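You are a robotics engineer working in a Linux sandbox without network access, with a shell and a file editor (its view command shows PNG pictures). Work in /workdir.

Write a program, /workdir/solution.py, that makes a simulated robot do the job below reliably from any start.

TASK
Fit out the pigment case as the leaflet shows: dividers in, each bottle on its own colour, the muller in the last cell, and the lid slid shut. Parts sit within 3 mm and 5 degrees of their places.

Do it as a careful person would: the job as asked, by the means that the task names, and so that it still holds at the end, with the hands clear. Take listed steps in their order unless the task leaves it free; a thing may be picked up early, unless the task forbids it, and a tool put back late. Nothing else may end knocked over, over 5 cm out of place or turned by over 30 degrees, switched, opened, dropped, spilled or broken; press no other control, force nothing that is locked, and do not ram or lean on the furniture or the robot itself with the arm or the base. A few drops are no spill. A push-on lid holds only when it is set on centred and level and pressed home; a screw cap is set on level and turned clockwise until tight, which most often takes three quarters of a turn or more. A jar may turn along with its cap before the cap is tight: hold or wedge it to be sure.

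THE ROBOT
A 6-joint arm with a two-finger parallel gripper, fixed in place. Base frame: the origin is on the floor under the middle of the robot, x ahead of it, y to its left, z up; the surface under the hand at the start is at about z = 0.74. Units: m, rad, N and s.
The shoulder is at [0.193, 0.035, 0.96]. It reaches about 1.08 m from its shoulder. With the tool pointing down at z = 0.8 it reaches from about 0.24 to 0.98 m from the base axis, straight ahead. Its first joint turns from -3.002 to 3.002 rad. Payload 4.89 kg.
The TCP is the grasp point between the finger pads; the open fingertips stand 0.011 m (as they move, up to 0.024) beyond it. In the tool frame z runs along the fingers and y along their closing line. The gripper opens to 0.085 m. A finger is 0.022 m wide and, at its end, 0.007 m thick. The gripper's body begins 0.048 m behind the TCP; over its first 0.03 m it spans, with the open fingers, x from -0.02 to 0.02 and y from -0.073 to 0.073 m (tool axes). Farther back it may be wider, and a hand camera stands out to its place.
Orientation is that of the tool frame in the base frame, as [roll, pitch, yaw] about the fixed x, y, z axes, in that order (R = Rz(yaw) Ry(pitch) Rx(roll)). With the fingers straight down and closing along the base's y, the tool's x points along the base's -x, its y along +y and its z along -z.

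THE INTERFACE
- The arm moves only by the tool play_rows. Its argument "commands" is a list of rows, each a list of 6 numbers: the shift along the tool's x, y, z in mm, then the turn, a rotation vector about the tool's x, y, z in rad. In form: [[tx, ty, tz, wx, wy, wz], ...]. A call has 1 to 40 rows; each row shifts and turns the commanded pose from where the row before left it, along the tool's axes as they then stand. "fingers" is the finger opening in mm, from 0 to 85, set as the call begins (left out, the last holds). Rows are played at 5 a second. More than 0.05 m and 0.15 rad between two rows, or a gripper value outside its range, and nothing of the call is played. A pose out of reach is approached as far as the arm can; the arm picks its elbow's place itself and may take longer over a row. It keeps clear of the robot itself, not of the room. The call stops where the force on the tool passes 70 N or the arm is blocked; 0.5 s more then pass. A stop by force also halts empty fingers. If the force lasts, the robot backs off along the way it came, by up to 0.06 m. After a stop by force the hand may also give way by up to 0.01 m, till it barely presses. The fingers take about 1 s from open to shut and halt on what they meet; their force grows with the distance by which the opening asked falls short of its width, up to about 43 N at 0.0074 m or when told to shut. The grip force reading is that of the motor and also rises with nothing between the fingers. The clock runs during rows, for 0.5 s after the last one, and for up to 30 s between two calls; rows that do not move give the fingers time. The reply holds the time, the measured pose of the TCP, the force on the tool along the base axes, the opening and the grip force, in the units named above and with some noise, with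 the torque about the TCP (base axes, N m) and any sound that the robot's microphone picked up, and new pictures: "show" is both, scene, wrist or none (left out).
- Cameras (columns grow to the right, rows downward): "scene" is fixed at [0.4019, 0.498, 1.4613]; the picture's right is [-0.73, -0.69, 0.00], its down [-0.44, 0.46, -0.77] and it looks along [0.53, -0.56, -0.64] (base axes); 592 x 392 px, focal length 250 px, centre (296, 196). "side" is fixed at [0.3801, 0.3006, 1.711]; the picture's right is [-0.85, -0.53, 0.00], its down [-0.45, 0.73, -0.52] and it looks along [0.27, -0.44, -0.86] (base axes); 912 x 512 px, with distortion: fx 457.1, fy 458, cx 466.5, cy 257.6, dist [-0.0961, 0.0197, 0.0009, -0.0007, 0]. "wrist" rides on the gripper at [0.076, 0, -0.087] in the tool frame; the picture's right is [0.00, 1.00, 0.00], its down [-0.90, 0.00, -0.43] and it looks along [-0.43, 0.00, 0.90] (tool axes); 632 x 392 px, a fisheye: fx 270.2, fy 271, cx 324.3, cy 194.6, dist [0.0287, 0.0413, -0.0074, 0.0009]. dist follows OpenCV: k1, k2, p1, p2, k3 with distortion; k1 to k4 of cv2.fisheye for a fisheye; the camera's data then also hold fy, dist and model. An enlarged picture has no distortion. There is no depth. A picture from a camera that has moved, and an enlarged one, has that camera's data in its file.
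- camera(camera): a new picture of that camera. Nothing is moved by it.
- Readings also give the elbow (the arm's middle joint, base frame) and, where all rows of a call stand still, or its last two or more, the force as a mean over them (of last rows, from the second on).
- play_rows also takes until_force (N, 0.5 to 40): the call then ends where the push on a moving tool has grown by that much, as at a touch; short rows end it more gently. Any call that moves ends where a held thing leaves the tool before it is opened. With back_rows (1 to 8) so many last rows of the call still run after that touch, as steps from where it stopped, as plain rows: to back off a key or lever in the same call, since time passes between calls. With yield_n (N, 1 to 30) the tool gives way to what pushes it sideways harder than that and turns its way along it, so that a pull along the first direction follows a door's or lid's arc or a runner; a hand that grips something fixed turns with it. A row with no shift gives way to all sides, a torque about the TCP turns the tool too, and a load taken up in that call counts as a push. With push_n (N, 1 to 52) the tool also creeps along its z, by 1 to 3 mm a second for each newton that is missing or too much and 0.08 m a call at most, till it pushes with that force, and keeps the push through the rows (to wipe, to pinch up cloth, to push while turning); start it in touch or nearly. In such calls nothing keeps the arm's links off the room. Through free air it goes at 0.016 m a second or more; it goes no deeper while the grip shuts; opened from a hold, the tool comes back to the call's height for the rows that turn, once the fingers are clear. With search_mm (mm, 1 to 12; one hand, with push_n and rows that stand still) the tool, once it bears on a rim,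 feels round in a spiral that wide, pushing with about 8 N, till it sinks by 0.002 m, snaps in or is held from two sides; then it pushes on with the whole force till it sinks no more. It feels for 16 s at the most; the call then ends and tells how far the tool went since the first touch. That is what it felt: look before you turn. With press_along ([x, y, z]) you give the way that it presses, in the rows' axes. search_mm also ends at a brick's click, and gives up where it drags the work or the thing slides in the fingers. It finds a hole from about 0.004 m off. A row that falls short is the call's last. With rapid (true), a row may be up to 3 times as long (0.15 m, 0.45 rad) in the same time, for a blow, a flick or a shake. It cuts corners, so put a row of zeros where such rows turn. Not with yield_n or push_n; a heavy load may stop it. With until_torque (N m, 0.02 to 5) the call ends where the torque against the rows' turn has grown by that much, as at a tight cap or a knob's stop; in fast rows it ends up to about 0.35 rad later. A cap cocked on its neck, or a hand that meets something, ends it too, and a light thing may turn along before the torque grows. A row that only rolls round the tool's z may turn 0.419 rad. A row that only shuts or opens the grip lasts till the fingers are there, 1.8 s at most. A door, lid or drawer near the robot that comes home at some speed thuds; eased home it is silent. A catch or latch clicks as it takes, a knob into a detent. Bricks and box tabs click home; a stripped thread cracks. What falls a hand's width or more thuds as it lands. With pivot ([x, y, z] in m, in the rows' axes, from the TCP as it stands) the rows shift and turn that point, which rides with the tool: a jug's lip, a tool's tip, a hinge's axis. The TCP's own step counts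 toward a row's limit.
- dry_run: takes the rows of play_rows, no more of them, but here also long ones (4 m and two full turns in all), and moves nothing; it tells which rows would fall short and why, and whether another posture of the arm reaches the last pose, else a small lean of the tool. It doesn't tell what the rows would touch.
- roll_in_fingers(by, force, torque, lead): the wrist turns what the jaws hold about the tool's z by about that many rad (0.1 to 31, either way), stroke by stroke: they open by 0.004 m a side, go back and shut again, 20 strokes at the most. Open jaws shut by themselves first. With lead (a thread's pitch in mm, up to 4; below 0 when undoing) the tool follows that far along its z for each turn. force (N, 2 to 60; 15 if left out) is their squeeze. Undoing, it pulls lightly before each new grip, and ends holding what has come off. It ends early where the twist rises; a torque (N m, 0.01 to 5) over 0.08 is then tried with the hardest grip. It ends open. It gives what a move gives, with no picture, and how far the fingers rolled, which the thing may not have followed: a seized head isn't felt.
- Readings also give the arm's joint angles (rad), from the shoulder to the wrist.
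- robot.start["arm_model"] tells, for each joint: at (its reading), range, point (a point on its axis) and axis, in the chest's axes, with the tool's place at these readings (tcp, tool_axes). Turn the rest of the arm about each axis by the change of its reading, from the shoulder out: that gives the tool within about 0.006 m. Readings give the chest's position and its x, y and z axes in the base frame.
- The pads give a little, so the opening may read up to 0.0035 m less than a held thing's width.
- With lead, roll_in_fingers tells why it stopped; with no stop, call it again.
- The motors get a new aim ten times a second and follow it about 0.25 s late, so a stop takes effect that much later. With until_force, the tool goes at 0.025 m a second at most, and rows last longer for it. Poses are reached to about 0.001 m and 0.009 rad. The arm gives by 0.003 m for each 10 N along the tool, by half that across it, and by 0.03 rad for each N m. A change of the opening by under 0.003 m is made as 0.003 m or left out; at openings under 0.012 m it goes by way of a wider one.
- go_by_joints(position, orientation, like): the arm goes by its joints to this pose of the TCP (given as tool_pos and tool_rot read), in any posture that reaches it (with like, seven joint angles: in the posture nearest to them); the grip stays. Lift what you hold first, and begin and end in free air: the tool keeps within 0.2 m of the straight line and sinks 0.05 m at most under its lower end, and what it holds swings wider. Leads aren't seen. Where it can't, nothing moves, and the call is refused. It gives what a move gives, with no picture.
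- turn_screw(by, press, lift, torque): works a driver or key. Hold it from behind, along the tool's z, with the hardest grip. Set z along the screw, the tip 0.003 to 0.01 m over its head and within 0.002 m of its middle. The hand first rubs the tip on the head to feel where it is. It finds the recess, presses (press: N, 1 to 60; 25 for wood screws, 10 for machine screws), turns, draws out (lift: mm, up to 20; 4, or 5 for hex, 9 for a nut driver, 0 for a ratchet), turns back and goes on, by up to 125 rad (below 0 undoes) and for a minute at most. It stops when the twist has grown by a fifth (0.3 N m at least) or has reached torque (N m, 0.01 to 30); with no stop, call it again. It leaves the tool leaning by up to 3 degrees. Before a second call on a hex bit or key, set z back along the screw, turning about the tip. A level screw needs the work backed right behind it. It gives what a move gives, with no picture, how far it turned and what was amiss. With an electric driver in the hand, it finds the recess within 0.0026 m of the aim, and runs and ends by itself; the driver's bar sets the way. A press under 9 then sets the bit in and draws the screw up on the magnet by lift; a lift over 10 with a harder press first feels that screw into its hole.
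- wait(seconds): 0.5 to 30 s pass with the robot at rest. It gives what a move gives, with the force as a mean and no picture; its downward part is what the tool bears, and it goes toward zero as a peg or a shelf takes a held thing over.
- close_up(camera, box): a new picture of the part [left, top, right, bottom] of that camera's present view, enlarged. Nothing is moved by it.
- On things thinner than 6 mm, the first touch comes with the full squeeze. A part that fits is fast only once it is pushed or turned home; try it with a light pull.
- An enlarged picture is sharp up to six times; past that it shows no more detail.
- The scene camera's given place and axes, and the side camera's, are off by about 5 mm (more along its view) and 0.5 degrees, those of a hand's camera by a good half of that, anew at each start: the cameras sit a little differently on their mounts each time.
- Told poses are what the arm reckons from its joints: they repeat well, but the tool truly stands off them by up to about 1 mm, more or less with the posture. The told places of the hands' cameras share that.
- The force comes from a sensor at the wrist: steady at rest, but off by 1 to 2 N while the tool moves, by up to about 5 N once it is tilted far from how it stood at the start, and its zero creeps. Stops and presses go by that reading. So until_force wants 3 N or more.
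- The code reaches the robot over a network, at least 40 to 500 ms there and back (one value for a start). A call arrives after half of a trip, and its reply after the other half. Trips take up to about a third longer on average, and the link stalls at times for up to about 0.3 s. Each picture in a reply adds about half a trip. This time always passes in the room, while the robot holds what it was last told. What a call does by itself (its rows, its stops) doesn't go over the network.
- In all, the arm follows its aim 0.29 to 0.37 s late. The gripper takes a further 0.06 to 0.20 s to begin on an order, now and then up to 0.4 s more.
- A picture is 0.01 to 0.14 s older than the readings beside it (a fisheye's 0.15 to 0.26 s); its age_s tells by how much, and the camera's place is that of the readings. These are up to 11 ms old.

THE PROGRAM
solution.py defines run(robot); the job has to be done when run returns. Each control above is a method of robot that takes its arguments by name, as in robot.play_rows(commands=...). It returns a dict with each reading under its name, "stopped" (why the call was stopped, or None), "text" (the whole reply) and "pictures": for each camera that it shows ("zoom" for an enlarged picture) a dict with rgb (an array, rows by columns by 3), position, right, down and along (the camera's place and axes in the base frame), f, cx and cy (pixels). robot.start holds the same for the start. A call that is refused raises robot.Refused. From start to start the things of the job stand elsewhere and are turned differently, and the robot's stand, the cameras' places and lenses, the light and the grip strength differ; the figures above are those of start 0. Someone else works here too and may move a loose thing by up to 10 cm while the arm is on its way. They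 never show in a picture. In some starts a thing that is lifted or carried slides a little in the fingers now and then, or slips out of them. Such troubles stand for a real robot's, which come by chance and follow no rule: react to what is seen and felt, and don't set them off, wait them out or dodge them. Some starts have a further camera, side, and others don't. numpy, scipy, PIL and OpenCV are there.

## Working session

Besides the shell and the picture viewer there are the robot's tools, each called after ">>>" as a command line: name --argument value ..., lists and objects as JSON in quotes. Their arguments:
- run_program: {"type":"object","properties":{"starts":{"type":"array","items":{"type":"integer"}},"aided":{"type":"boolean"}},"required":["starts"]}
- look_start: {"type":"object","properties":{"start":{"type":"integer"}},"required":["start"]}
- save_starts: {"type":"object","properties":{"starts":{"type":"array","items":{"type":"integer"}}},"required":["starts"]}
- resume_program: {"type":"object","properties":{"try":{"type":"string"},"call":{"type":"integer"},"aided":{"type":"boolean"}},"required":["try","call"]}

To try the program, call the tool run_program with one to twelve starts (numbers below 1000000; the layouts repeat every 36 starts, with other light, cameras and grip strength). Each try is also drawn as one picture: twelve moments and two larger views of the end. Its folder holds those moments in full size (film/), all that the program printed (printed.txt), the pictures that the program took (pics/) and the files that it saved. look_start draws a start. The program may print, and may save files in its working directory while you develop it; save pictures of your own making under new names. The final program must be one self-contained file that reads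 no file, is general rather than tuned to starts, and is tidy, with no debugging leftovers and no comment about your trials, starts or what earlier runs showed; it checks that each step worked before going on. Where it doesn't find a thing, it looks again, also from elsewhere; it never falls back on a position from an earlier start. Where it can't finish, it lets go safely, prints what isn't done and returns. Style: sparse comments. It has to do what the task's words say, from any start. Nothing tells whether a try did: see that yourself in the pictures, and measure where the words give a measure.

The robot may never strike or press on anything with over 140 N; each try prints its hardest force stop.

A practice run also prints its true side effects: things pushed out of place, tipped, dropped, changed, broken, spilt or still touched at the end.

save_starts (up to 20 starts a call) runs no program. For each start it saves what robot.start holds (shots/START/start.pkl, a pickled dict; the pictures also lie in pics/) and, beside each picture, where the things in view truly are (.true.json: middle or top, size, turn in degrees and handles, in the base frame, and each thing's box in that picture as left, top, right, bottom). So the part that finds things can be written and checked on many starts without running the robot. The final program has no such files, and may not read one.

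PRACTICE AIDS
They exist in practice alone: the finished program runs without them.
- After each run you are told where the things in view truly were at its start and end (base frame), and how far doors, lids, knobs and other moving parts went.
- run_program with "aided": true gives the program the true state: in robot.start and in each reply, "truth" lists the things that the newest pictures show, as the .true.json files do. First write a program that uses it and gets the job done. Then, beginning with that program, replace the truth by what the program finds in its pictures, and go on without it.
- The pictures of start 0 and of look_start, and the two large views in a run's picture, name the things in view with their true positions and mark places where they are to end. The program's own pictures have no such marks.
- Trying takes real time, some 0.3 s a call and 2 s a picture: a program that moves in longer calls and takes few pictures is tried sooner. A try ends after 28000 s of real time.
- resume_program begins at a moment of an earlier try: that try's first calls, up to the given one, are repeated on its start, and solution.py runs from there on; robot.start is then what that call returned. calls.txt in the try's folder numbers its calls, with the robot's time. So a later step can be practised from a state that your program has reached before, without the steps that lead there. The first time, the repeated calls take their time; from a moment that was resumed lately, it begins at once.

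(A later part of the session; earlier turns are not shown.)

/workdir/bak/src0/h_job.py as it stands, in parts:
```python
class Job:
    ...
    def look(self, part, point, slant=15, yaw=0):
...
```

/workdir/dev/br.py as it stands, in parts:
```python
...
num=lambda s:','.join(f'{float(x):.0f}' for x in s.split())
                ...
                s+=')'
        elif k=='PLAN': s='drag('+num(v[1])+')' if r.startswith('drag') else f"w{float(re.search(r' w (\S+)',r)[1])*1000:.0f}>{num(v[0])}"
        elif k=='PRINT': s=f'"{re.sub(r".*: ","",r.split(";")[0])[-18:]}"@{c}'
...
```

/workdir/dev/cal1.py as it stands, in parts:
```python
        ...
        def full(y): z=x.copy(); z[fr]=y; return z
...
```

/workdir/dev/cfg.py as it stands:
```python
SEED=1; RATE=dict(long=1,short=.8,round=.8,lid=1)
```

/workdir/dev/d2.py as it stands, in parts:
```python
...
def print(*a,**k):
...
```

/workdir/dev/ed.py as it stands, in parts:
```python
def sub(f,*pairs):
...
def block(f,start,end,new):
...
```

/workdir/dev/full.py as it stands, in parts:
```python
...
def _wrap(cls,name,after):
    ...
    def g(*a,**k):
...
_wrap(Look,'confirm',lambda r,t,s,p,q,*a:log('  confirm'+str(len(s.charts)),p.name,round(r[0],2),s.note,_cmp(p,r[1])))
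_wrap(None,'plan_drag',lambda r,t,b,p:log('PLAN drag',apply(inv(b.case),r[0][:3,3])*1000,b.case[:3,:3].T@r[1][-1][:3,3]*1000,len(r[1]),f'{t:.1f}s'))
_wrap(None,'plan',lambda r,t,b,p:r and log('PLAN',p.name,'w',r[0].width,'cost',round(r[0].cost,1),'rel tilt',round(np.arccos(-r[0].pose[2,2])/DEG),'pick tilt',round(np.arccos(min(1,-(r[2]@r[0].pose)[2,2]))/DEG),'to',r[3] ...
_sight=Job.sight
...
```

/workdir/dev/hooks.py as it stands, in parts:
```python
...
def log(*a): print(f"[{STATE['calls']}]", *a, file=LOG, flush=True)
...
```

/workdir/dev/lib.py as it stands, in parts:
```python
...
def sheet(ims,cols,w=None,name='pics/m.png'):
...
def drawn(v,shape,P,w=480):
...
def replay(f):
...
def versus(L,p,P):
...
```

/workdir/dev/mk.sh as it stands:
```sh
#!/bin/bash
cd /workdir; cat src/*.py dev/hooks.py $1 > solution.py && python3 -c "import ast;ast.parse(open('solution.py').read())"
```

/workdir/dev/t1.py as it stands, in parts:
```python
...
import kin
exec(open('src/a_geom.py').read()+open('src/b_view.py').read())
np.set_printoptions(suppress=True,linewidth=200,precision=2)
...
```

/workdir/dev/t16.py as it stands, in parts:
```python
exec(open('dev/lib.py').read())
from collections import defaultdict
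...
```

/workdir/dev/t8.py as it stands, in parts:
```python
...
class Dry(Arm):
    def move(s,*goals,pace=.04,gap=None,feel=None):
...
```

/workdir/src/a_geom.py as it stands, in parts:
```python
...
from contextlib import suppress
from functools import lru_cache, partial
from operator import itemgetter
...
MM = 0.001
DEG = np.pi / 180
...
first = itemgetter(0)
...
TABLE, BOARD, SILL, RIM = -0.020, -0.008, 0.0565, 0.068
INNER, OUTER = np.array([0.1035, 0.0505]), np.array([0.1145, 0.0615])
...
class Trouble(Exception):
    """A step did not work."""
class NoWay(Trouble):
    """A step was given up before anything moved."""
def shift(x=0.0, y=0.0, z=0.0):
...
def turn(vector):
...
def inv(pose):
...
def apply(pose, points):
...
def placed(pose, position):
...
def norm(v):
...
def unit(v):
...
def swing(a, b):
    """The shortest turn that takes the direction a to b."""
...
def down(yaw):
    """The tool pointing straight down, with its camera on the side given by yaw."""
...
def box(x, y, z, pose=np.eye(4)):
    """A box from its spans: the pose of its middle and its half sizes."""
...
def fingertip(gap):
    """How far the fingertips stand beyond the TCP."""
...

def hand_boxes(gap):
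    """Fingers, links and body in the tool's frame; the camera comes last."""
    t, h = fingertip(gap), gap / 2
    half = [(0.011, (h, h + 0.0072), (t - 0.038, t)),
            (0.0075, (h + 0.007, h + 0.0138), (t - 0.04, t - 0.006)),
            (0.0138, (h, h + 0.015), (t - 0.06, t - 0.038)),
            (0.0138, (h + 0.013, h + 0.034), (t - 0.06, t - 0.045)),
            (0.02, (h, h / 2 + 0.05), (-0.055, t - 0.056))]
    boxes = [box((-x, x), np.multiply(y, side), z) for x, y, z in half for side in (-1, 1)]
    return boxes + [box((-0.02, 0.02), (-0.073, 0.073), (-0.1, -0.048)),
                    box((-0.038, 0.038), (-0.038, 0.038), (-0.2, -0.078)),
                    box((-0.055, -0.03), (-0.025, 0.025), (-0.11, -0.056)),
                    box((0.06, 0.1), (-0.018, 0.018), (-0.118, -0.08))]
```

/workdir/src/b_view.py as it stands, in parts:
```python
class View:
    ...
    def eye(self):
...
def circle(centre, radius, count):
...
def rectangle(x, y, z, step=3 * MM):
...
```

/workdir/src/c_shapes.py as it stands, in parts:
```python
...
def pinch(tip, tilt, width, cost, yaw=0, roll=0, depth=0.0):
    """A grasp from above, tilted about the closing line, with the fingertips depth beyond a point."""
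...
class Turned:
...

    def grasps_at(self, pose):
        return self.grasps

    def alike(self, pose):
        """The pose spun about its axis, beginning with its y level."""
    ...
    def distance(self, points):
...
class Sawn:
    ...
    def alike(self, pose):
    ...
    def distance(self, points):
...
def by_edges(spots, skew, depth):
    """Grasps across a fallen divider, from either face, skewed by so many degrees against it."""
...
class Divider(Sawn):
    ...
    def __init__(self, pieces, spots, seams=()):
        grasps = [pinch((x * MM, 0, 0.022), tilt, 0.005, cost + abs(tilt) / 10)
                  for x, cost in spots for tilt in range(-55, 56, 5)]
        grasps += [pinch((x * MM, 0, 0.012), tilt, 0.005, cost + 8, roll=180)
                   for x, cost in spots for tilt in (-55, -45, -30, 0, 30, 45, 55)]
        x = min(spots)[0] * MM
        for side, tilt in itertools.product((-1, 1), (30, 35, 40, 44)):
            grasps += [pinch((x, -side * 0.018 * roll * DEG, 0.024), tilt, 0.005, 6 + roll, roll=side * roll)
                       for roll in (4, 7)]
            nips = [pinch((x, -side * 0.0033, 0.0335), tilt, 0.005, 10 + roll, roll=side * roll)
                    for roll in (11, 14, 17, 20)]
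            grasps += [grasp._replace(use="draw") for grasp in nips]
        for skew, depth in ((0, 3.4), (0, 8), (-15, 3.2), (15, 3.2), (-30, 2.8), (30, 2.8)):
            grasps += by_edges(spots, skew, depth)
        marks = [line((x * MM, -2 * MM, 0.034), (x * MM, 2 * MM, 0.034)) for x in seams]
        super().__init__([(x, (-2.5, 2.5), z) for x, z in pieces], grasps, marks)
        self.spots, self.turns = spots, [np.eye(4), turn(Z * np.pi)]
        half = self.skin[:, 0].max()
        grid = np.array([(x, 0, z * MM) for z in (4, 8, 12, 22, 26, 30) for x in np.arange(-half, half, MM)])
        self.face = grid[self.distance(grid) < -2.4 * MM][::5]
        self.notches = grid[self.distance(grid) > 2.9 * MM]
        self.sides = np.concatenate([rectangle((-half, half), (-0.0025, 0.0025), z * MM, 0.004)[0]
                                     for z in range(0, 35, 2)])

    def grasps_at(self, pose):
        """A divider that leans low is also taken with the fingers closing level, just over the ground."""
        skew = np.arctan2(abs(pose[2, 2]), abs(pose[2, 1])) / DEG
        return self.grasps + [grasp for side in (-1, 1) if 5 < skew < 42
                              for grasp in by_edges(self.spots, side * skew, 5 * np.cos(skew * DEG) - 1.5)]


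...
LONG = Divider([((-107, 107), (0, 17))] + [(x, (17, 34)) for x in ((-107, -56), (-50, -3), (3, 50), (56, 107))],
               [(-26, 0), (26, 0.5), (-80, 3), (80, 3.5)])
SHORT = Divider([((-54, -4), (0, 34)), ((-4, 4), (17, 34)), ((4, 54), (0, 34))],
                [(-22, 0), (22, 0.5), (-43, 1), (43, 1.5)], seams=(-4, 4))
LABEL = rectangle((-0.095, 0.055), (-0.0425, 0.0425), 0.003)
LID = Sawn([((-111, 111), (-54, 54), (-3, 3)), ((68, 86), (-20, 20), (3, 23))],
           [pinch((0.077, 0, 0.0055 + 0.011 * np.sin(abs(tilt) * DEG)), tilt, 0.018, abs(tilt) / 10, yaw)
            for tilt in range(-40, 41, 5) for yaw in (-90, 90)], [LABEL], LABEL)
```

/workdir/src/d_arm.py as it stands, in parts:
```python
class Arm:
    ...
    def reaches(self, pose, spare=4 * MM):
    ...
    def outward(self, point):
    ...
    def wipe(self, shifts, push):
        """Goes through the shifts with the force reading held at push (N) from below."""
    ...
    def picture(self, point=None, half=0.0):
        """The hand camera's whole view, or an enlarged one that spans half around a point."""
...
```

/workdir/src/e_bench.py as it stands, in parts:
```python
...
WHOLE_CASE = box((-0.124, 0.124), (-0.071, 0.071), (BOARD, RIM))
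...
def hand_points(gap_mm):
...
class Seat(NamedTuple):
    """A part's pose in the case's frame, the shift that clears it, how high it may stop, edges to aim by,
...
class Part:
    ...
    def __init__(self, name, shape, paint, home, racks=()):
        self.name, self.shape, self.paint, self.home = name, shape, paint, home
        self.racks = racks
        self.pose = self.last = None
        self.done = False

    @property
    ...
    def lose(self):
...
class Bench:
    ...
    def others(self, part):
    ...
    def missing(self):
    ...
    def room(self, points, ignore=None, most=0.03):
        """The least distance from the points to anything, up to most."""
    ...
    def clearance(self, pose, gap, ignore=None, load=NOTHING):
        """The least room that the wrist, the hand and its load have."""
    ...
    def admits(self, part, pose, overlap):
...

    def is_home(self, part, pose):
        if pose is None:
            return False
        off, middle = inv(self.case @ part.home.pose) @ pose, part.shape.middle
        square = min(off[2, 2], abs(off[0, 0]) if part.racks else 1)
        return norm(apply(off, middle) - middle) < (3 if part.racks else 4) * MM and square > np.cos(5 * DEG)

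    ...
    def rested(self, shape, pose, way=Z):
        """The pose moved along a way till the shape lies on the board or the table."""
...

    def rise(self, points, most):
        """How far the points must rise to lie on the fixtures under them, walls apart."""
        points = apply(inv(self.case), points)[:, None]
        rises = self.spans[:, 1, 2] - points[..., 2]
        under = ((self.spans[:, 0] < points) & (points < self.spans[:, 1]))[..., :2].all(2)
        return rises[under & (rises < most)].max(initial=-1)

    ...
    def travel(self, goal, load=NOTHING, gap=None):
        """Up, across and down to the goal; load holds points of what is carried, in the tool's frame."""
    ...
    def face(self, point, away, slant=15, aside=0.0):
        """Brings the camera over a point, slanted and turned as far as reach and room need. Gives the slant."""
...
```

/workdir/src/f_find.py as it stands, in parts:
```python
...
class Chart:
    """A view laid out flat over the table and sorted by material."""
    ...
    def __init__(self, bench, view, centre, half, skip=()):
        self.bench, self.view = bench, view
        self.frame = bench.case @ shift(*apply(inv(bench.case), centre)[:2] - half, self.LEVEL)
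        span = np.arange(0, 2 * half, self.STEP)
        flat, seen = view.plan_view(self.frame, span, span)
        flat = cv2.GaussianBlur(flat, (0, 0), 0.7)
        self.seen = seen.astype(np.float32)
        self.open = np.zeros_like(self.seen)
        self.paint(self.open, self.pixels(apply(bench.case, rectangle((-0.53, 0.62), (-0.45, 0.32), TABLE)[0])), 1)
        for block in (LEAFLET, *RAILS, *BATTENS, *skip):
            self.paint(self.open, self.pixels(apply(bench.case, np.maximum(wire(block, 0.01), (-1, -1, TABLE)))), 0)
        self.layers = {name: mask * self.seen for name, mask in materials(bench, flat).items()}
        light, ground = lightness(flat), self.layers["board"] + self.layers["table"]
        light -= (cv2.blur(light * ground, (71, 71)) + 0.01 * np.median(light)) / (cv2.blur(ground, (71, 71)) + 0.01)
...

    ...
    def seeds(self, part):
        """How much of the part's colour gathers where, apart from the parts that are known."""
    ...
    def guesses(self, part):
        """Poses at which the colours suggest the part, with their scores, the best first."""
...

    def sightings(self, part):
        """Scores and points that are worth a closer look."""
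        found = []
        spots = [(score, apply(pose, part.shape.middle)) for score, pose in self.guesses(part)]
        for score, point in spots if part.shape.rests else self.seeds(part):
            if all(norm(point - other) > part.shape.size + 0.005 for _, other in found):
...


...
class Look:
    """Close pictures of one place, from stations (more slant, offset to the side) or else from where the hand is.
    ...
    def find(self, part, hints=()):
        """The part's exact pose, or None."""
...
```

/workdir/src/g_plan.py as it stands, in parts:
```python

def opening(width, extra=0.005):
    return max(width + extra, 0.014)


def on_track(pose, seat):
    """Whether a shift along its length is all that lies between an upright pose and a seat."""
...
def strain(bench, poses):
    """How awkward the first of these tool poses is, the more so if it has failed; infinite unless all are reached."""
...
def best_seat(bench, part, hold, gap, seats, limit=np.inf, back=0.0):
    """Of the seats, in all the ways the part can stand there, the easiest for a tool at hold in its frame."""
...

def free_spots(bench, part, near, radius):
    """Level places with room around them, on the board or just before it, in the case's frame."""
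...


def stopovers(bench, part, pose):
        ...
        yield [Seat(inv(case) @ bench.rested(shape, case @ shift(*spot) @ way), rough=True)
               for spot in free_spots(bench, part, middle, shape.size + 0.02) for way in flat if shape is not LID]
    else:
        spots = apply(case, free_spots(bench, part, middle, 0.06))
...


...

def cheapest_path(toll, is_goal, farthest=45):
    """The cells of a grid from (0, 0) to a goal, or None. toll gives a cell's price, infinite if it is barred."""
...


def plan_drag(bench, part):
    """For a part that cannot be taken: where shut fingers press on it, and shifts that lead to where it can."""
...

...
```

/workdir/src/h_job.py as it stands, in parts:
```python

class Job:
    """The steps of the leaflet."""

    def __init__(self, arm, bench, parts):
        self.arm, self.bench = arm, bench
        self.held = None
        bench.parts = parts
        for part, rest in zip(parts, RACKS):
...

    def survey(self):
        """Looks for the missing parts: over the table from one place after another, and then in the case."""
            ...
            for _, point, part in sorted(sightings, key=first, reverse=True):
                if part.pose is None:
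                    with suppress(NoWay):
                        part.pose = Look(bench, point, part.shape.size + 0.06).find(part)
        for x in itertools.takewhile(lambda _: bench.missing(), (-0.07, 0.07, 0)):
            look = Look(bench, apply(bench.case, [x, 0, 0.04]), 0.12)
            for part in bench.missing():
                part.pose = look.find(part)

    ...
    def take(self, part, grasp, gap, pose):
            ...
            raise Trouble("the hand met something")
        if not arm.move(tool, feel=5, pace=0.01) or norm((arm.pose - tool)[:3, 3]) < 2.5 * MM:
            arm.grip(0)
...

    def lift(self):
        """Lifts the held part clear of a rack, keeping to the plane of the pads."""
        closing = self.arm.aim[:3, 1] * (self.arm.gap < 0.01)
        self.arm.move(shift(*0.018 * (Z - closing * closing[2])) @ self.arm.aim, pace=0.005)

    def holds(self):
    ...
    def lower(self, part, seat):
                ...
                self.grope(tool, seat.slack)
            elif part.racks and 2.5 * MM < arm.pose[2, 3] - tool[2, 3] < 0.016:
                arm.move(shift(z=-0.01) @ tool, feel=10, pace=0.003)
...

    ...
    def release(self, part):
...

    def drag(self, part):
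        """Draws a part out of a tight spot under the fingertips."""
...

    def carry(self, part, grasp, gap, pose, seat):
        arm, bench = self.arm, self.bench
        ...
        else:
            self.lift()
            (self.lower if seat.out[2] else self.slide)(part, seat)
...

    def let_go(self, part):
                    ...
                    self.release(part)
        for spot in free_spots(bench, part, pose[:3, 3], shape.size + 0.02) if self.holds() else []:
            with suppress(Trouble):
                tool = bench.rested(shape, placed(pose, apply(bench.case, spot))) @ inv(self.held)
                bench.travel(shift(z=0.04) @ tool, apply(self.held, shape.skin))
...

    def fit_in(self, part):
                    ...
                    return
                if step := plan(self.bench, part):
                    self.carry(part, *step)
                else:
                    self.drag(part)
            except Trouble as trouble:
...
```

View /workdir/pics/m.png

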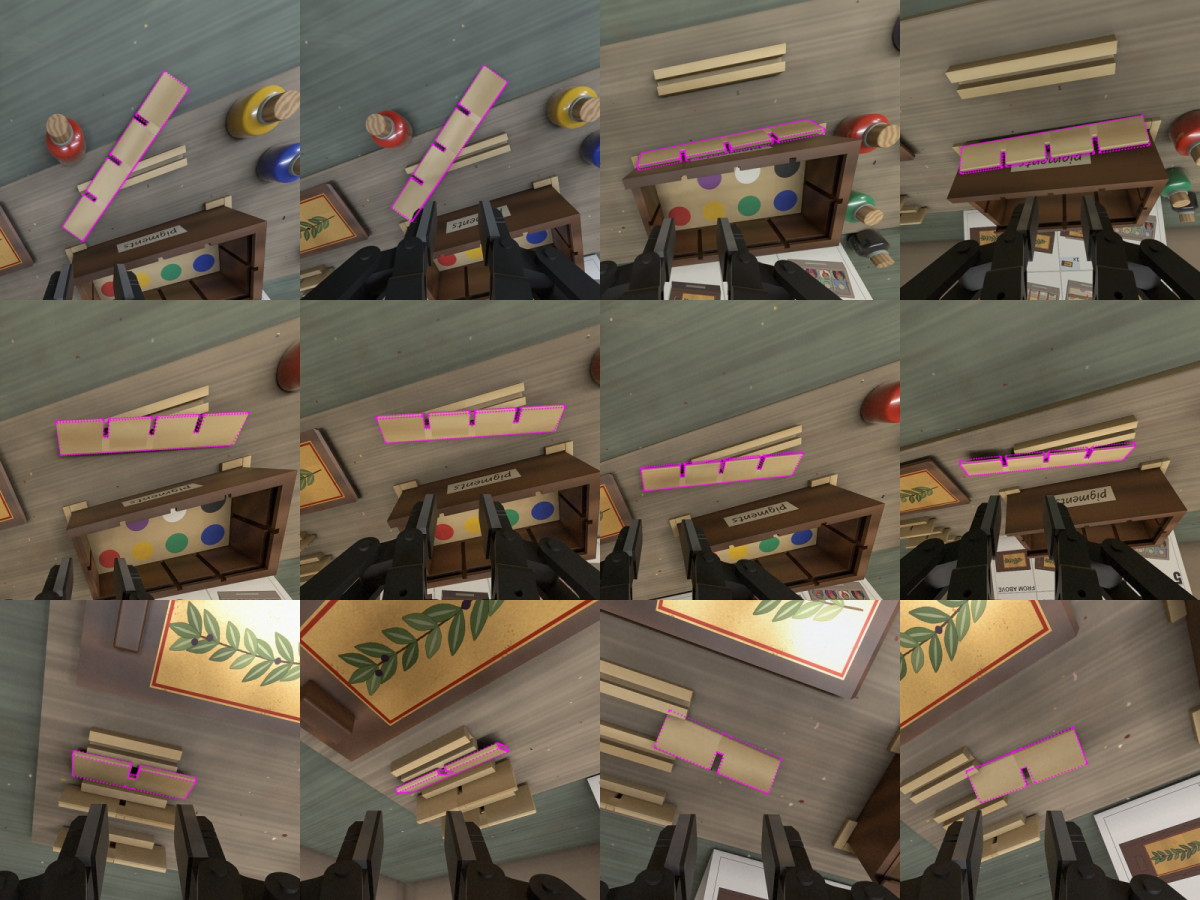

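```bash
cd /workdir && cat > /tmp/e.py <<'EOF'
exec(open('dev/ed.py').read())
block('src/g_plan.py','def free_spots','def cheapest_path','''def free_spots(bench, part, near, suits):
    """Three places far apart that suit, on the board or just before it, the handiest first."""
    rows = (-0.28, -0.25, *np.arange(-0.15, 0.05, 0.03))
    points = apply(bench.case, [(x, y, 0) for x in np.arange(-0.33, 0.3, 0.03) for y in rows])
    away = norm((points - bench.arm.base)[:, :2])
    chosen = []
    for point in points[np.argsort(norm(points - near) + 5 * np.abs(away - np.clip(away, 0.47, 0.76)))]:
        if len(chosen) < 3 and all(norm(point - spot) > 0.12 for spot in chosen) and suits(point):
            chosen.append(point)
    return chosen


def clearings(bench, part, near):
    """Places with room all round for the part and the fingers."""
    disc = np.concatenate([circle(Z * 0.02, r, 16)[0] for r in np.arange(0.01, part.shape.size + 0.02, 0.02)])
    return free_spots(bench, part, near, lambda point: bench.room(point + disc, part) > 0.02)


def round_stopovers(bench, part, pose):
    shape = part.shape
    spots = clearings(bench, part, apply(pose, shape.middle))
    # Set down a little askew, it still settles on its foot.
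    leans = [np.eye(4)] + [turn(Z * yaw * DEG) @ turn(Y * 15 * DEG) for yaw in range(0, 360, 30) if pose[2, 2] < 0.3]
    yield [bench.laid(shape, shift(*spot) @ lean)._replace(rough=False) for lean in leans for spot in spots]
    # Lying across the arm's direction it can be swung upright.
    lying = turn(Y * np.arccos(np.clip(pose[2, 2], -0.37, 0))) @ shift(*-shape.middle)
    yield [bench.laid(shape, shift(*spot) @ swing(X, bench.arm.outward(spot)) @ turn(Z * yaw * DEG) @ lying)
           for spot in spots for yaw in (-105, 105)]


def ladders(bench, part):
    """Seats on end against the case's outside, from which a divider can be taken by its faces."""
    shape = part.shape
    walls = (0, OUTER[1], RIM), (-90, OUTER[0], RIM), (90, OUTER[0], SILL)
    for (yaw, away, top), end in itertools.product(walls, (-90, 90)):
        foot = turn(Z * yaw * DEG) @ shift(0, -away - (top - BOARD) * np.tan(10 * DEG) - 2.5 * MM, BOARD)
        pose = foot @ turn(-X * 7 * DEG) @ shift(z=shape.half) @ turn(Y * end * DEG) @ shift(*-shape.middle)
        grasps = [grasp for grasp in shape.grasps if grasp.width < 0.01 and grasp.use == "fit" and grasp.pose[2, 2] < 0]
        if bench.admits(part, bench.case @ pose, MM) and any(takings(bench, part, bench.case @ pose, grasps)):
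            yield Seat(pose, rough=True)


def sawn_stopovers(bench, part, pose):
    shape, case, middle = part.shape, bench.case, apply(pose, part.shape.middle)
    free = [seat for seat in part.racks if bench.admits(part, case @ seat.pose, MM)]
    yield from ([seat] for seat in free if not on_track(pose, case @ seat.pose))
    if shape is SHORT:
        yield [seat._replace(pose=seat.pose @ shift(-0.06)) for seat in free if on_track(pose, case @ seat.pose)]
    if shape is not LID:
        yield [seat for seat in ladders(bench, part) if norm(apply(case @ seat.pose, shape.middle) - middle) > 0.03]
        seats = []
        for yaw, side in itertools.product((0, 90), (-90, 90)):
            flat = placed(case, 0) @ turn(Z * yaw * DEG) @ turn(X * side * DEG) @ shift(*-shape.middle)
            above = apply(flat, shape.skin) + Z * 0.015
            spots = free_spots(bench, part, middle,
                               lambda point: norm(point - middle) > 0.06 and bench.room(point + above, part) > 0.02)
            seats += [bench.laid(shape, shift(*spot) @ flat, 4 * MM) for spot in spots]
        yield seats


def stopovers(bench, part, pose):
    """Lists of seats where the part can be set down to be taken anew, the most useful first."""
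    return (sawn_stopovers if part.racks else round_stopovers)(bench, part, pose)


def takings(bench, part, pose, grasps):
    """The ways to take the part at a pose: their cost, grasp, opening and the pose that the grasp refers to."""
    here = [Seat(inv(bench.case) @ pose)]
    for grasp in grasps:
        limit = np.inf
        for gap, dislike in ((opening(grasp.width, 0.018), 0), (opening(grasp.width, 0.008), 1.5)):
            limit, seat = best_seat(bench, part, grasp.pose, gap, here, limit - dislike, 0.02)
            if seat:
                yield grasp.cost + dislike + limit, grasp, gap, bench.case @ seat.pose


def plan(bench, part):
    """The grasp, the opening for it, the part's pose that it refers to and the seat to bring it to, or None."""
    part.last = part.middle
    starts = sorted(takings(bench, part, part.pose, part.shape.grasps_at(part.pose)), key=first)
    for seats in itertools.chain([[part.home]], stopovers(bench, part, part.pose)) if starts else []:
        best, least = None, np.inf
        for cost, grasp, gap, pose in starts:
            if cost < least:
                suited = [seat for seat in seats if grasp.use == "fit"
                          or (seat.rough if grasp.use == "lay" else on_track(pose, bench.case @ seat.pose))]
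                more, seat = best_seat(bench, part, grasp.pose, opening(grasp.width), suited, least - cost)
                if seat:
                    best, least = (grasp, gap, pose, seat), cost + more
        if best:
            return best
    return None


''')
sub('src/g_plan.py','def free_spots(bench, part, near, suits):','def free_spots(bench, near, suits):',
 'free_spots(bench, part, near, lambda','free_spots(bench, near, lambda',
 '''free_spots(bench, part, middle,
                               lambda''','''free_spots(bench, middle,
                               lambda''')
sub('src/e_bench.py','''    def rise(self, points, most):''','''    def laid(self, shape, pose, drop=0.0):
        return Seat(inv(self.case) @ shift(z=drop) @ self.rested(shape, pose), rough=True)

    def rise(self, points, most):''')
sub('src/c_shapes.py','''        grasps += [pinch((x * MM, 0, 0.012), tilt, 0.005, cost + 8, roll=180)
                   for x, cost in spots for tilt in (-55, -45, -30, 0, 30, 45, 55)]
        x = min(spots)[0] * MM
        for side''','''        grasps += [pinch((x * MM, 0, 0.012), tilt, 0.005, cost + 8, roll=180)
                   for x, cost in spots for tilt in (-55, -45, -30, 0, 30, 45, 55)]
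        x = sorted(spots)[1][0] * MM
        for side''',
'''        self.spots, self.turns = spots, [np.eye(4), turn(Z * np.pi)]
        half = self.skin[:, 0].max()
''','''        self.spots, self.turns = spots, [np.eye(4), turn(Z * np.pi)]
        self.half = half = self.skin[:, 0].max()
        self.grasps = list(filter(self.clears_hand, grasps))
''',
'''    def grasps_at(self, pose):
        """A divider that leans low''','''    def clears_hand(self, grasp):
        points = apply(inv(grasp.pose), self.skin)
        return all(distance(block, points).min() > 5 * MM for block in PALM)

    def grasps_at(self, pose):
        """A divider that leans low''',
'''        return self.grasps + [grasp for side in (-1, 1) if 5 < skew < 42
                              for grasp in by_edges(self.spots, side * skew, 5 * np.cos(skew * DEG) - 1.5)]''',
'''        level = [by_edges(self.spots, side * skew, 5 * np.cos(skew * DEG) - 1.5) for side in (-1, 1) if 5 < skew < 42]
        return [*self.grasps, *filter(self.clears_hand, itertools.chain(*level))]''',
'[(-26, 0), (26, 0.5), (-80, 3), (80, 3.5)]','[(-26, 0), (26, 0.5), (-80, 3), (80, 3.5), (-100, 16), (100, 16)]',
'[(-22, 0), (22, 0.5), (-43, 1), (43, 1.5)]','[(-22, 0), (22, 0.5), (-43, 1), (43, 1.5), (-52, 16), (52, 16)]')
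sub('src/a_geom.py','''def hand_boxes(gap):''','''PALM = [box((-0.02, 0.02), (-0.073, 0.073), (-0.1, -0.048)), box((-0.038, 0.038), (-0.038, 0.038), (-0.2, -0.078)),
        box((-0.055, -0.03), (-0.025, 0.025), (-0.11, -0.056)), box((0.06, 0.1), (-0.018, 0.018), (-0.118, -0.08))]


def hand_boxes(gap):''',
'''    boxes = [box((-x, x), np.multiply(y, side), z) for x, y, z in half for side in (-1, 1)]
    return boxes + [box((-0.02, 0.02), (-0.073, 0.073), (-0.1, -0.048)),
                    box((-0.038, 0.038), (-0.038, 0.038), (-0.2, -0.078)),
                    box((-0.055, -0.03), (-0.025, 0.025), (-0.11, -0.056)),
                    box((0.06, 0.1), (-0.018, 0.018), (-0.118, -0.08))]''',
'''    return [box((-x, x), np.multiply(y, side), z) for x, y, z in half for side in (-1, 1)] + PALM''')
sub('src/h_job.py','''        for spot in free_spots(bench, part, pose[:3, 3], shape.size + 0.02) if self.holds() else []:
            with suppress(Trouble):
                tool = bench.rested(shape, placed(pose, apply(bench.case, spot))) @ inv(self.held)''',
'''        for spot in clearings(bench, part, pose[:3, 3]) if self.holds() else []:
            with suppress(Trouble):
                tool = bench.rested(shape, placed(pose, spot)) @ inv(self.held)''',
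'elif part.racks and 2.5 * MM','elif part.racks and not seat.rough and 2.5 * MM')
EOF
python3 /tmp/e.py && cat > dev/why.py <<'EOF'
# why.py RUN_START:call ... : replays a find and tells what the planner had
exec(open('dev/lib.py').read())
from collections import Counter
ims=[]
for a in sys.argv[1:]:
    run,c=a.split(':'); fn=glob.glob(f"runs/{run.replace('_','_start')}/f{int(c):04d}_*.pkl")[0]
    L,b,p,h=replay(fn); P=L.find(p,h); t,e,da=versus(L,p,P)
    ims+=[drawn(v,p.shape,P,400) for v in L.views[::2]]
    if P is None: print(a,'None',e); continue
    p.pose=P; b.balked=[]; t0=time.time(); r=plan(b,p); t0=time.time()-t0
    print(a,apply(inv(b.case),p.middle)*1000,'ttilt',t and t['tilt'],e,dict(Counter((g.use,round(g.width*1000)) for _,g,_,_ in takings(b,p,P,p.shape.grasps_at(P)))),'seats',[len(s) for s in stopovers(b,p,P)],r and (r[0].use,round(r[0].width*1000),apply(r[3].pose,p.shape.middle)*1000),f'{t0:.1f}s')
    if not r and 'plan_push' in globals():
        for f in (plan_push,plan_drag):
            t0=time.time(); q=f(b,p); print('   ',f.__name__,q and (apply(inv(b.case),q[0][:3,3])*1000,b.case[:3,:3].T@q[1][-1][:3,3]*1000),f'{time.time()-t0:.1f}s')
sheet(ims,4,300)
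EOF
python3 dev/why.py 026_112:111 026_114:102 026_116:108 026_116:119 026_113:150 026_113:408
```

```text
026_112:111 [   9.33 -162.64    4.99] ttilt 104 [ 0.73  0.62 -0.28] {('fit', 34): 27, ('lay', 34): 34, ('lay', 32): 9} seats [1, 5, 8] ('fit', 34, array([  0.  , -64.36,  98.2 ])) 0.9s
026_114:102 [  1.27 -69.97  14.61] ttilt 17 [ 0.94 -0.14  2.84] {} seats [1, 4, 10] None 1.2s
026_116:108 [  -4.17 -128.21    6.48] ttilt 73 [0.26 0.66 1.11] {('draw', 5): 4, ('lay', 34): 4, ('lay', 32): 21, ('lay', 33): 18} seats [1, 5, 8] ('lay', 33, array([  0.  , -64.36,  98.2 ])) 1.2s
026_116:119 [  35.42 -129.51    5.87] ttilt 73 [-1.01  1.07  0.5 ] {('fit', 34): 12, ('lay', 34): 44, ('lay', 32): 18} seats [1, 5, 8] ('lay', 34, array([  0.  , -64.36,  98.2 ])) 1.5s
026_113:150 [341.57   3.82   1.53] ttilt 120 [ 1.32 -0.45 -0.64] {} seats [1, 1, 0, 4, 12] None 0.9s
026_113:408 [268.15  12.     1.75] ttilt 122 [-0.62 -0.13 -0.42] {('lay', 34): 10, ('lay', 33): 14} seats [1, 1, 1, 0, 4, 12] ('lay', 33, array([  0.  , -70.82,  45.6 ])) 2.0s
```

```bash
cd /workdir && grep -n "def \|^class " src/g_plan.py && cat > /tmp/e.py <<'EOF'
exec(open('dev/ed.py').read())
block('src/g_plan.py','def plan_drag',None,'''def poker(arm, point, tilt, yaw):
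    """Shut fingers with their lowest corner level with a point, leaning outward by so many degrees."""
    tool = shift(*point) @ turn(np.cross(arm.outward(point), Z) * tilt * DEG) @ down(yaw)
    return tool @ shift(z=-fingertip(0) - 0.011 * np.tan(tilt * DEG))


def tolls_for(bench, part):
    """The price of a place that the part and shut fingers are shifted to together: higher where it is tight."""
    skin = apply(part.pose, part.shape.skin) + Z * 2 * MM
    overlap = min(0, bench.room(skin, part)) - 1.5 * MM

    def toll(tool, way):
        room, tool = bench.room(apply(way, skin), part, 2 * MM), way @ tool
        free = room > overlap and bench.arm.reaches(tool) and bench.clearance(tool, 0, part) > 1.2 * MM
        return 7 - 3 * room / MM if free else np.inf

    return toll


def plan_drag(bench, part):
    """For a part that cannot be taken: where shut fingers press on it and shifts to where it can, or None."""
    arm, shape, toll = bench.arm, part.shape, tolls_for(bench, part)
    skin, axis = apply(part.pose, shape.skin), part.pose[:3, 0 if part.racks else 2]
    yaw, top = np.arctan2(axis[1], axis[0]), skin[skin[:, 2] > skin[:, 2].max() - 0.004].mean(0)
    if part.racks and abs(part.pose[2, 1]) > 0.7:
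        top = part.middle + Z * 0.005 - 0.025 * part.pose[2, 2] * part.pose[:3, 2] * (X + Y)

    def way(cell):
        return shift(*bench.case[:3, :2] @ cell * 6 * MM)

    @lru_cache(maxsize=None)
    def roomy(cell):
        points = apply(bench.rested(shape, way(cell) @ part.pose), shape.skin) + Z * 0.006
        astride = shift(*points.mean(0)[:2], points[:, 2].min() + fingertip(0.06))
        return bench.room(points, part) > 0.004 and any(
            arm.reaches(tool, 0.01) and bench.clearance(tool, 0.06, part) > 0.004
            for tool in (astride @ down(yaw), astride @ down(yaw + np.pi)))

    presses = []
    for x, tilt, spin in itertools.product((0, -0.035, 0.035) if part.racks else (0,), range(0, 50, 12), range(4)):
        tool = poker(arm, top + axis * x, tilt, yaw + spin * 90 * DEG)
        if toll(tool, np.eye(4)) < np.inf:
            presses.append((30 * abs(x) + strain(bench, [tool]), tool))
    for _, tool in sorted(presses, key=first)[:12]:
        if path := cheapest_path(lambda cell: toll(tool, way(cell)), roomy):
            return tool, [way(cell) for cell in path]
    return None


def plan_push(bench, part):
    """For a divider that cannot be taken: shut fingers behind its end and a shift to where it can, or None."""
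    arm, shape, toll = bench.arm, part.shape, tolls_for(bench, part)
    pushes = []
    for pose in shape.alike(part.pose) if part.paint == "wood" else []:
        along = unit(pose[:3, 0] * (X + Y))
        end = apply(pose, shape.middle - X * shape.half) - Z * 2.5 * MM
        tools = []
        for aside, tilt, spin in itertools.product((0, -0.006, 0.006), range(0, 50, 12), range(4)):
            tool = poker(arm, end + aside * np.cross(Z, along), tilt, np.arctan2(along[1], along[0]) + spin * 90 * DEG)
            while shape.distance(apply(inv(pose) @ tool, hand_points(0))).min() < 1.5 * MM:
                tool = shift(*-2 * MM * along) @ tool
            start = shift(*-RUN_UP * along) @ tool
            if norm(apply(tool, Z * fingertip(0)) - end) < 0.025 and toll(start, np.eye(4)) < np.inf:
                tools.append((200 * abs(aside) + strain(bench, [start]), tool))
        for steps in range(1, 19):
            way = shift(*along * steps * 0.01)
            tools = [(cost, tool) for cost, tool in tools if toll(tool, way) < np.inf]
            if tools and steps % 3 == 0 and plan(bench, part, shift(*along * -0.01) @ way @ pose):
                cost, tool = min(tools, key=first)
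                pushes.append((cost + 0.2 * steps, shift(*-RUN_UP * along) @ tool, [shift(*RUN_UP * along) @ way]))
                break
    return min(pushes, key=first)[1:] if pushes else None
''')
sub('src/g_plan.py','''def plan(bench, part):
    """The grasp, the opening for it, the part's pose that it refers to and the seat to bring it to, or None."""
    part.last = part.middle
    starts = sorted(takings(bench, part, part.pose, part.shape.grasps_at(part.pose)), key=first)
    for seats in itertools.chain([[part.home]], stopovers(bench, part, part.pose)) if starts else []:''',
'''def plan(bench, part, start):
    """The grasp, the opening for it, the part's pose that it refers to and the seat to bring it to, or None."""
    part.last = apply(start, part.shape.middle)
    starts = sorted(takings(bench, part, start, part.shape.grasps_at(start)), key=first)
    for seats in itertools.chain([[part.home]], stopovers(bench, part, start)) if starts else []:''',
'''

def opening(width''','''

RUN_UP = 0.006


def opening(width''')
block('src/h_job.py','    def drag(self','    def carry(','''    def drag(self, tool, shifts):
        arm = self.arm
        unloaded = arm.force[2]
        if arm.move(shift(z=-0.012) @ tool, feel=3.5, pace=0.003):
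            arm.wipe(shifts, unloaded + 3.5)

    def push(self, tool, shifts):
        if not self.arm.move(tool, feel=3.5, pace=0.005):
            self.arm.move(shifts[-1] @ tool, feel=4, pace=0.005)
            self.arm.move(shift(*-RUN_UP * unit(shifts[-1][:3, 3])) @ self.arm.aim)

    def dislodge(self, part):
        """Gets a part out of a tight spot with shut fingers: by pressing on it if it lies flat, else by pushing."""
        arm, bench, means = self.arm, self.bench, []
        leaning = abs(part.pose[2, 1]) < 0.98
        for planner, act, dislike in ((plan_drag, self.drag, 3 * leaning), (plan_push, self.push, 3 * (not leaning))):
            if found := planner(bench, part):
                means.append((dislike + 2 * part.tried.count(planner), planner, act, *found))
        if not means:
            raise NoWay("there is no way to take it")
        _, planner, act, tool, shifts = min(means, key=first)
        part.tried.append(planner)
        bench.balked.append(tool)
        bench.travel(shift(z=0.025) @ tool, gap=0)
        act(tool, shifts)
        arm.move(shift(z=0.03) @ arm.aim, pace=0.01)
        part.pose = shift(*(arm.aim - tool)[:2, 3]) @ part.pose

''')
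sub('src/h_job.py','''                if step := plan(self.bench, part):
                    self.carry(part, *step)
                else:
                    self.drag(part)''','''                if step := plan(self.bench, part, part.pose):
                    self.carry(part, *step)
                else:
                    self.dislodge(part)''',
'''                if part.pose is None:
                    self.survey()
                if part.pose is None:
                    break
''','''                if part.pose is None:
                    self.survey()
                if part.pose is None:
                    self.survey(thorough=True)
                if part.pose is None:
                    break
''',
'''    def lift(self):
        """Lifts the held part clear of a rack, keeping to the plane of the pads."""
        closing = self.arm.aim[:3, 1] * (self.arm.gap < 0.01)
        self.arm.move(shift(*0.018 * (Z - closing * closing[2])) @ self.arm.aim, pace=0.005)
''','''    def lift(self, part):
        """Lifts the held part clear of a rack, keeping to the plane of the pads, unless more comes up with it."""
        arm, start = self.arm, self.arm.aim
        closing = start[:3, 1] * (arm.gap < 0.01)
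        arm.move(shift(*0.018 * (Z - closing * closing[2])) @ start, pace=0.005)
        if self.unloaded - arm.force[2] > 3.2 and self.bench.in_case(part.last):
            arm.move(start, pace=0.005)
            self.release(part)
            raise Trouble("it is caught")
''','self.lift()','self.lift(part)',
'''        if not arm.move(tool, feel=5, pace=0.01) or norm''','''        self.unloaded = arm.force[2]
        if not arm.move(tool, feel=5, pace=0.01) or norm''',
'''        self.held = None
        bench.parts = parts''','''        self.held, self.unloaded = None, 0.0
        bench.parts = parts''')
block('src/h_job.py','    def survey(self','        for x in itertools.takewhile','''    def survey(self, thorough=False):
        """Looks for the missing parts: over the table from one place after another, and then in the case.
        A thorough search follows faint hints too, and trusts nothing that may have rolled since it was seen."""
        arm, bench = self.arm, self.bench
        for part in bench.others(None):
            if thorough and not part.done and not part.racks:
                part.lose()
        places = [part.last for part in bench.missing() if part.last is not None and not thorough]
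        places += list(apply(bench.case, [(x, y, 0) for x, y in LOOKOUTS + FAR_LOOKOUTS * thorough]))
        for place in itertools.takewhile(lambda _: bench.missing(), places):
            sightings = []
            with suppress(NoWay):
                bench.face(place, 0.38)
                chart = Chart(bench, arm.picture(), place, 0.36, [WHOLE_CASE])
                sightings = [(*found, part) for part in bench.missing() for found in chart.sightings(part, thorough)]
            for _, point, part in sorted(sightings, key=first, reverse=True):
                if part.pose is None:
                    with suppress(NoWay):
                        part.pose = Look(bench, point, part.shape.size + 0.06).find(part)
''')
sub('src/h_job.py','''

class Job:''','''

LOOKOUTS = [(-0.27, -0.02), (-0.1, -0.2), (-0.3, 0.15), (-0.38, -0.22), (0.25, -0.15), (0, 0), (0, -0.35)]
FAR_LOOKOUTS = [(-0.5, -0.3), (-0.5, 0), (-0.4, 0.27), (0.33, 0.15), (0.5, -0.2), (0.25, -0.38), (-0.25, -0.38)]


class Job:''')
sub('src/e_bench.py','''        self.done = False
''','''        self.done, self.tried = False, []
''','''    def is_home(self, part, pose):''','''    def in_case(self, point):
        return (np.abs(apply(inv(self.case), point)[:2]) < OUTER).all()

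    def is_home(self, part, pose):''')
sub('src/f_find.py','''    def sightings(self, part):
        """Scores and points that are worth a closer look."""
        found = []
        spots = [(score, apply(pose, part.shape.middle)) for score, pose in self.guesses(part)]
        for score, point in spots if part.shape.rests else self.seeds(part):''',
'''    def sightings(self, part, faint):
        """Scores and points that are worth a closer look."""
        found = []
        spots = [(1 + score, apply(pose, part.shape.middle)) for score, pose in self.guesses(part)]
        for score, point in spots + [*self.seeds(part)] * (faint or not part.shape.rests):''',
'rectangle((-0.53, 0.62), (-0.45, 0.32), TABLE)','rectangle((-0.6, 0.65), (-0.45, 0.34), TABLE)')
sub('src/a_geom.py','from functools import lru_cache, partial','from functools import lru_cache')
sub('dev/why.py','r=plan(b,p)','r=plan(b,p,P)')
sub('dev/t8.py','plan(b,p)','plan(b,p,p.pose)')
sub('dev/full.py',"_wrap(None,'plan_drag',lambda r,t,b,p:log('PLAN drag',apply(inv(b.case),r[0][:3,3])*1000,b.case[:3,:3].T@r[1][-1][:3,3]*1000,len(r[1]),f'{t:.1f}s'))",
"""for _n in ('drag','push'): _wrap(Job,_n,lambda r,t,s,T,w,_n=_n:log('PLAN '+_n,apply(inv(s.bench.case),T[:3,3])*1000,s.bench.case[:3,:3].T@w[-1][:3,3]*1000,len(w)))""",
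"_wrap(None,'plan',lambda r,t,b,p:r and log(","_wrap(None,'plan',lambda r,t,b,p,q:r and q is p.pose and log(")
sub('dev/br.py',"s='drag('+num(v[1])+')' if r.startswith('drag')","s=r[:4]+'('+num(v[1])+')' if r.startswith(('drag','push'))")
EOF
python3 /tmp/e.py && grep -n "partial" src/*.py; python3 dev/why.py 026_114:102 026_113:150
```

```text
3:def opening(width, extra=0.005):
7:def on_track(pose, seat):
13:def strain(bench, poses):
23:def best_seat(bench, part, hold, gap, seats, limit=np.inf, back=0.0):
49:def free_spots(bench, near, suits):
61:def clearings(bench, part, near):
67:def round_stopovers(bench, part, pose):
79:def ladders(bench, part):
91:def sawn_stopovers(bench, part, pose):
109:def stopovers(bench, part, pose):
114:def takings(bench, part, pose, grasps):
125:def plan(bench, part):
143:def cheapest_path(toll, is_goal, farthest=45):
159:def plan_drag(bench, part):
168:    def way(cell):
171:    def toll(tool, cell):
177:    def roomy(cell):
026_114:102 [  1.27 -69.97  14.61] ttilt 17 [ 0.94 -0.14  2.84] {} seats [1, 4, 10] None 1.0s
    plan_push (array([-127.75,  -84.3 ,   34.65]), array([65.99,  1.38, -0.  ])) 4.2s
    plan_drag (array([ 51.38, -90.  ,  56.92]), array([-246.,  -42.,    0.])) 2.3s
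026_113:150 [341.57   3.82   1.53] ttilt 120 [ 1.32 -0.45 -0.64] {} seats [1, 1, 0, 4, 12] None 0.9s
    plan_push (array([412.24,   0.14,  25.61]), array([-36.  ,   0.32,  -0.  ])) 2.8s
    plan_drag (array([338.49,  10.5 ,  31.98]), array([-66.,  -6.,   0.])) 0.4s
```

```bash
cd /workdir && cp -r src bak/src6 && echo "SEED=1; RATE=dict(long=1,short=.7,round=0,lid=0); SKIP=('round','lid'); MOST=dict(long=1,short=1,round=1,lid=1)" > dev/cfg.py && dev/mk.sh "dev/full.py dev/d2.py dev/cfg.py"
```

```text
(no output)
```

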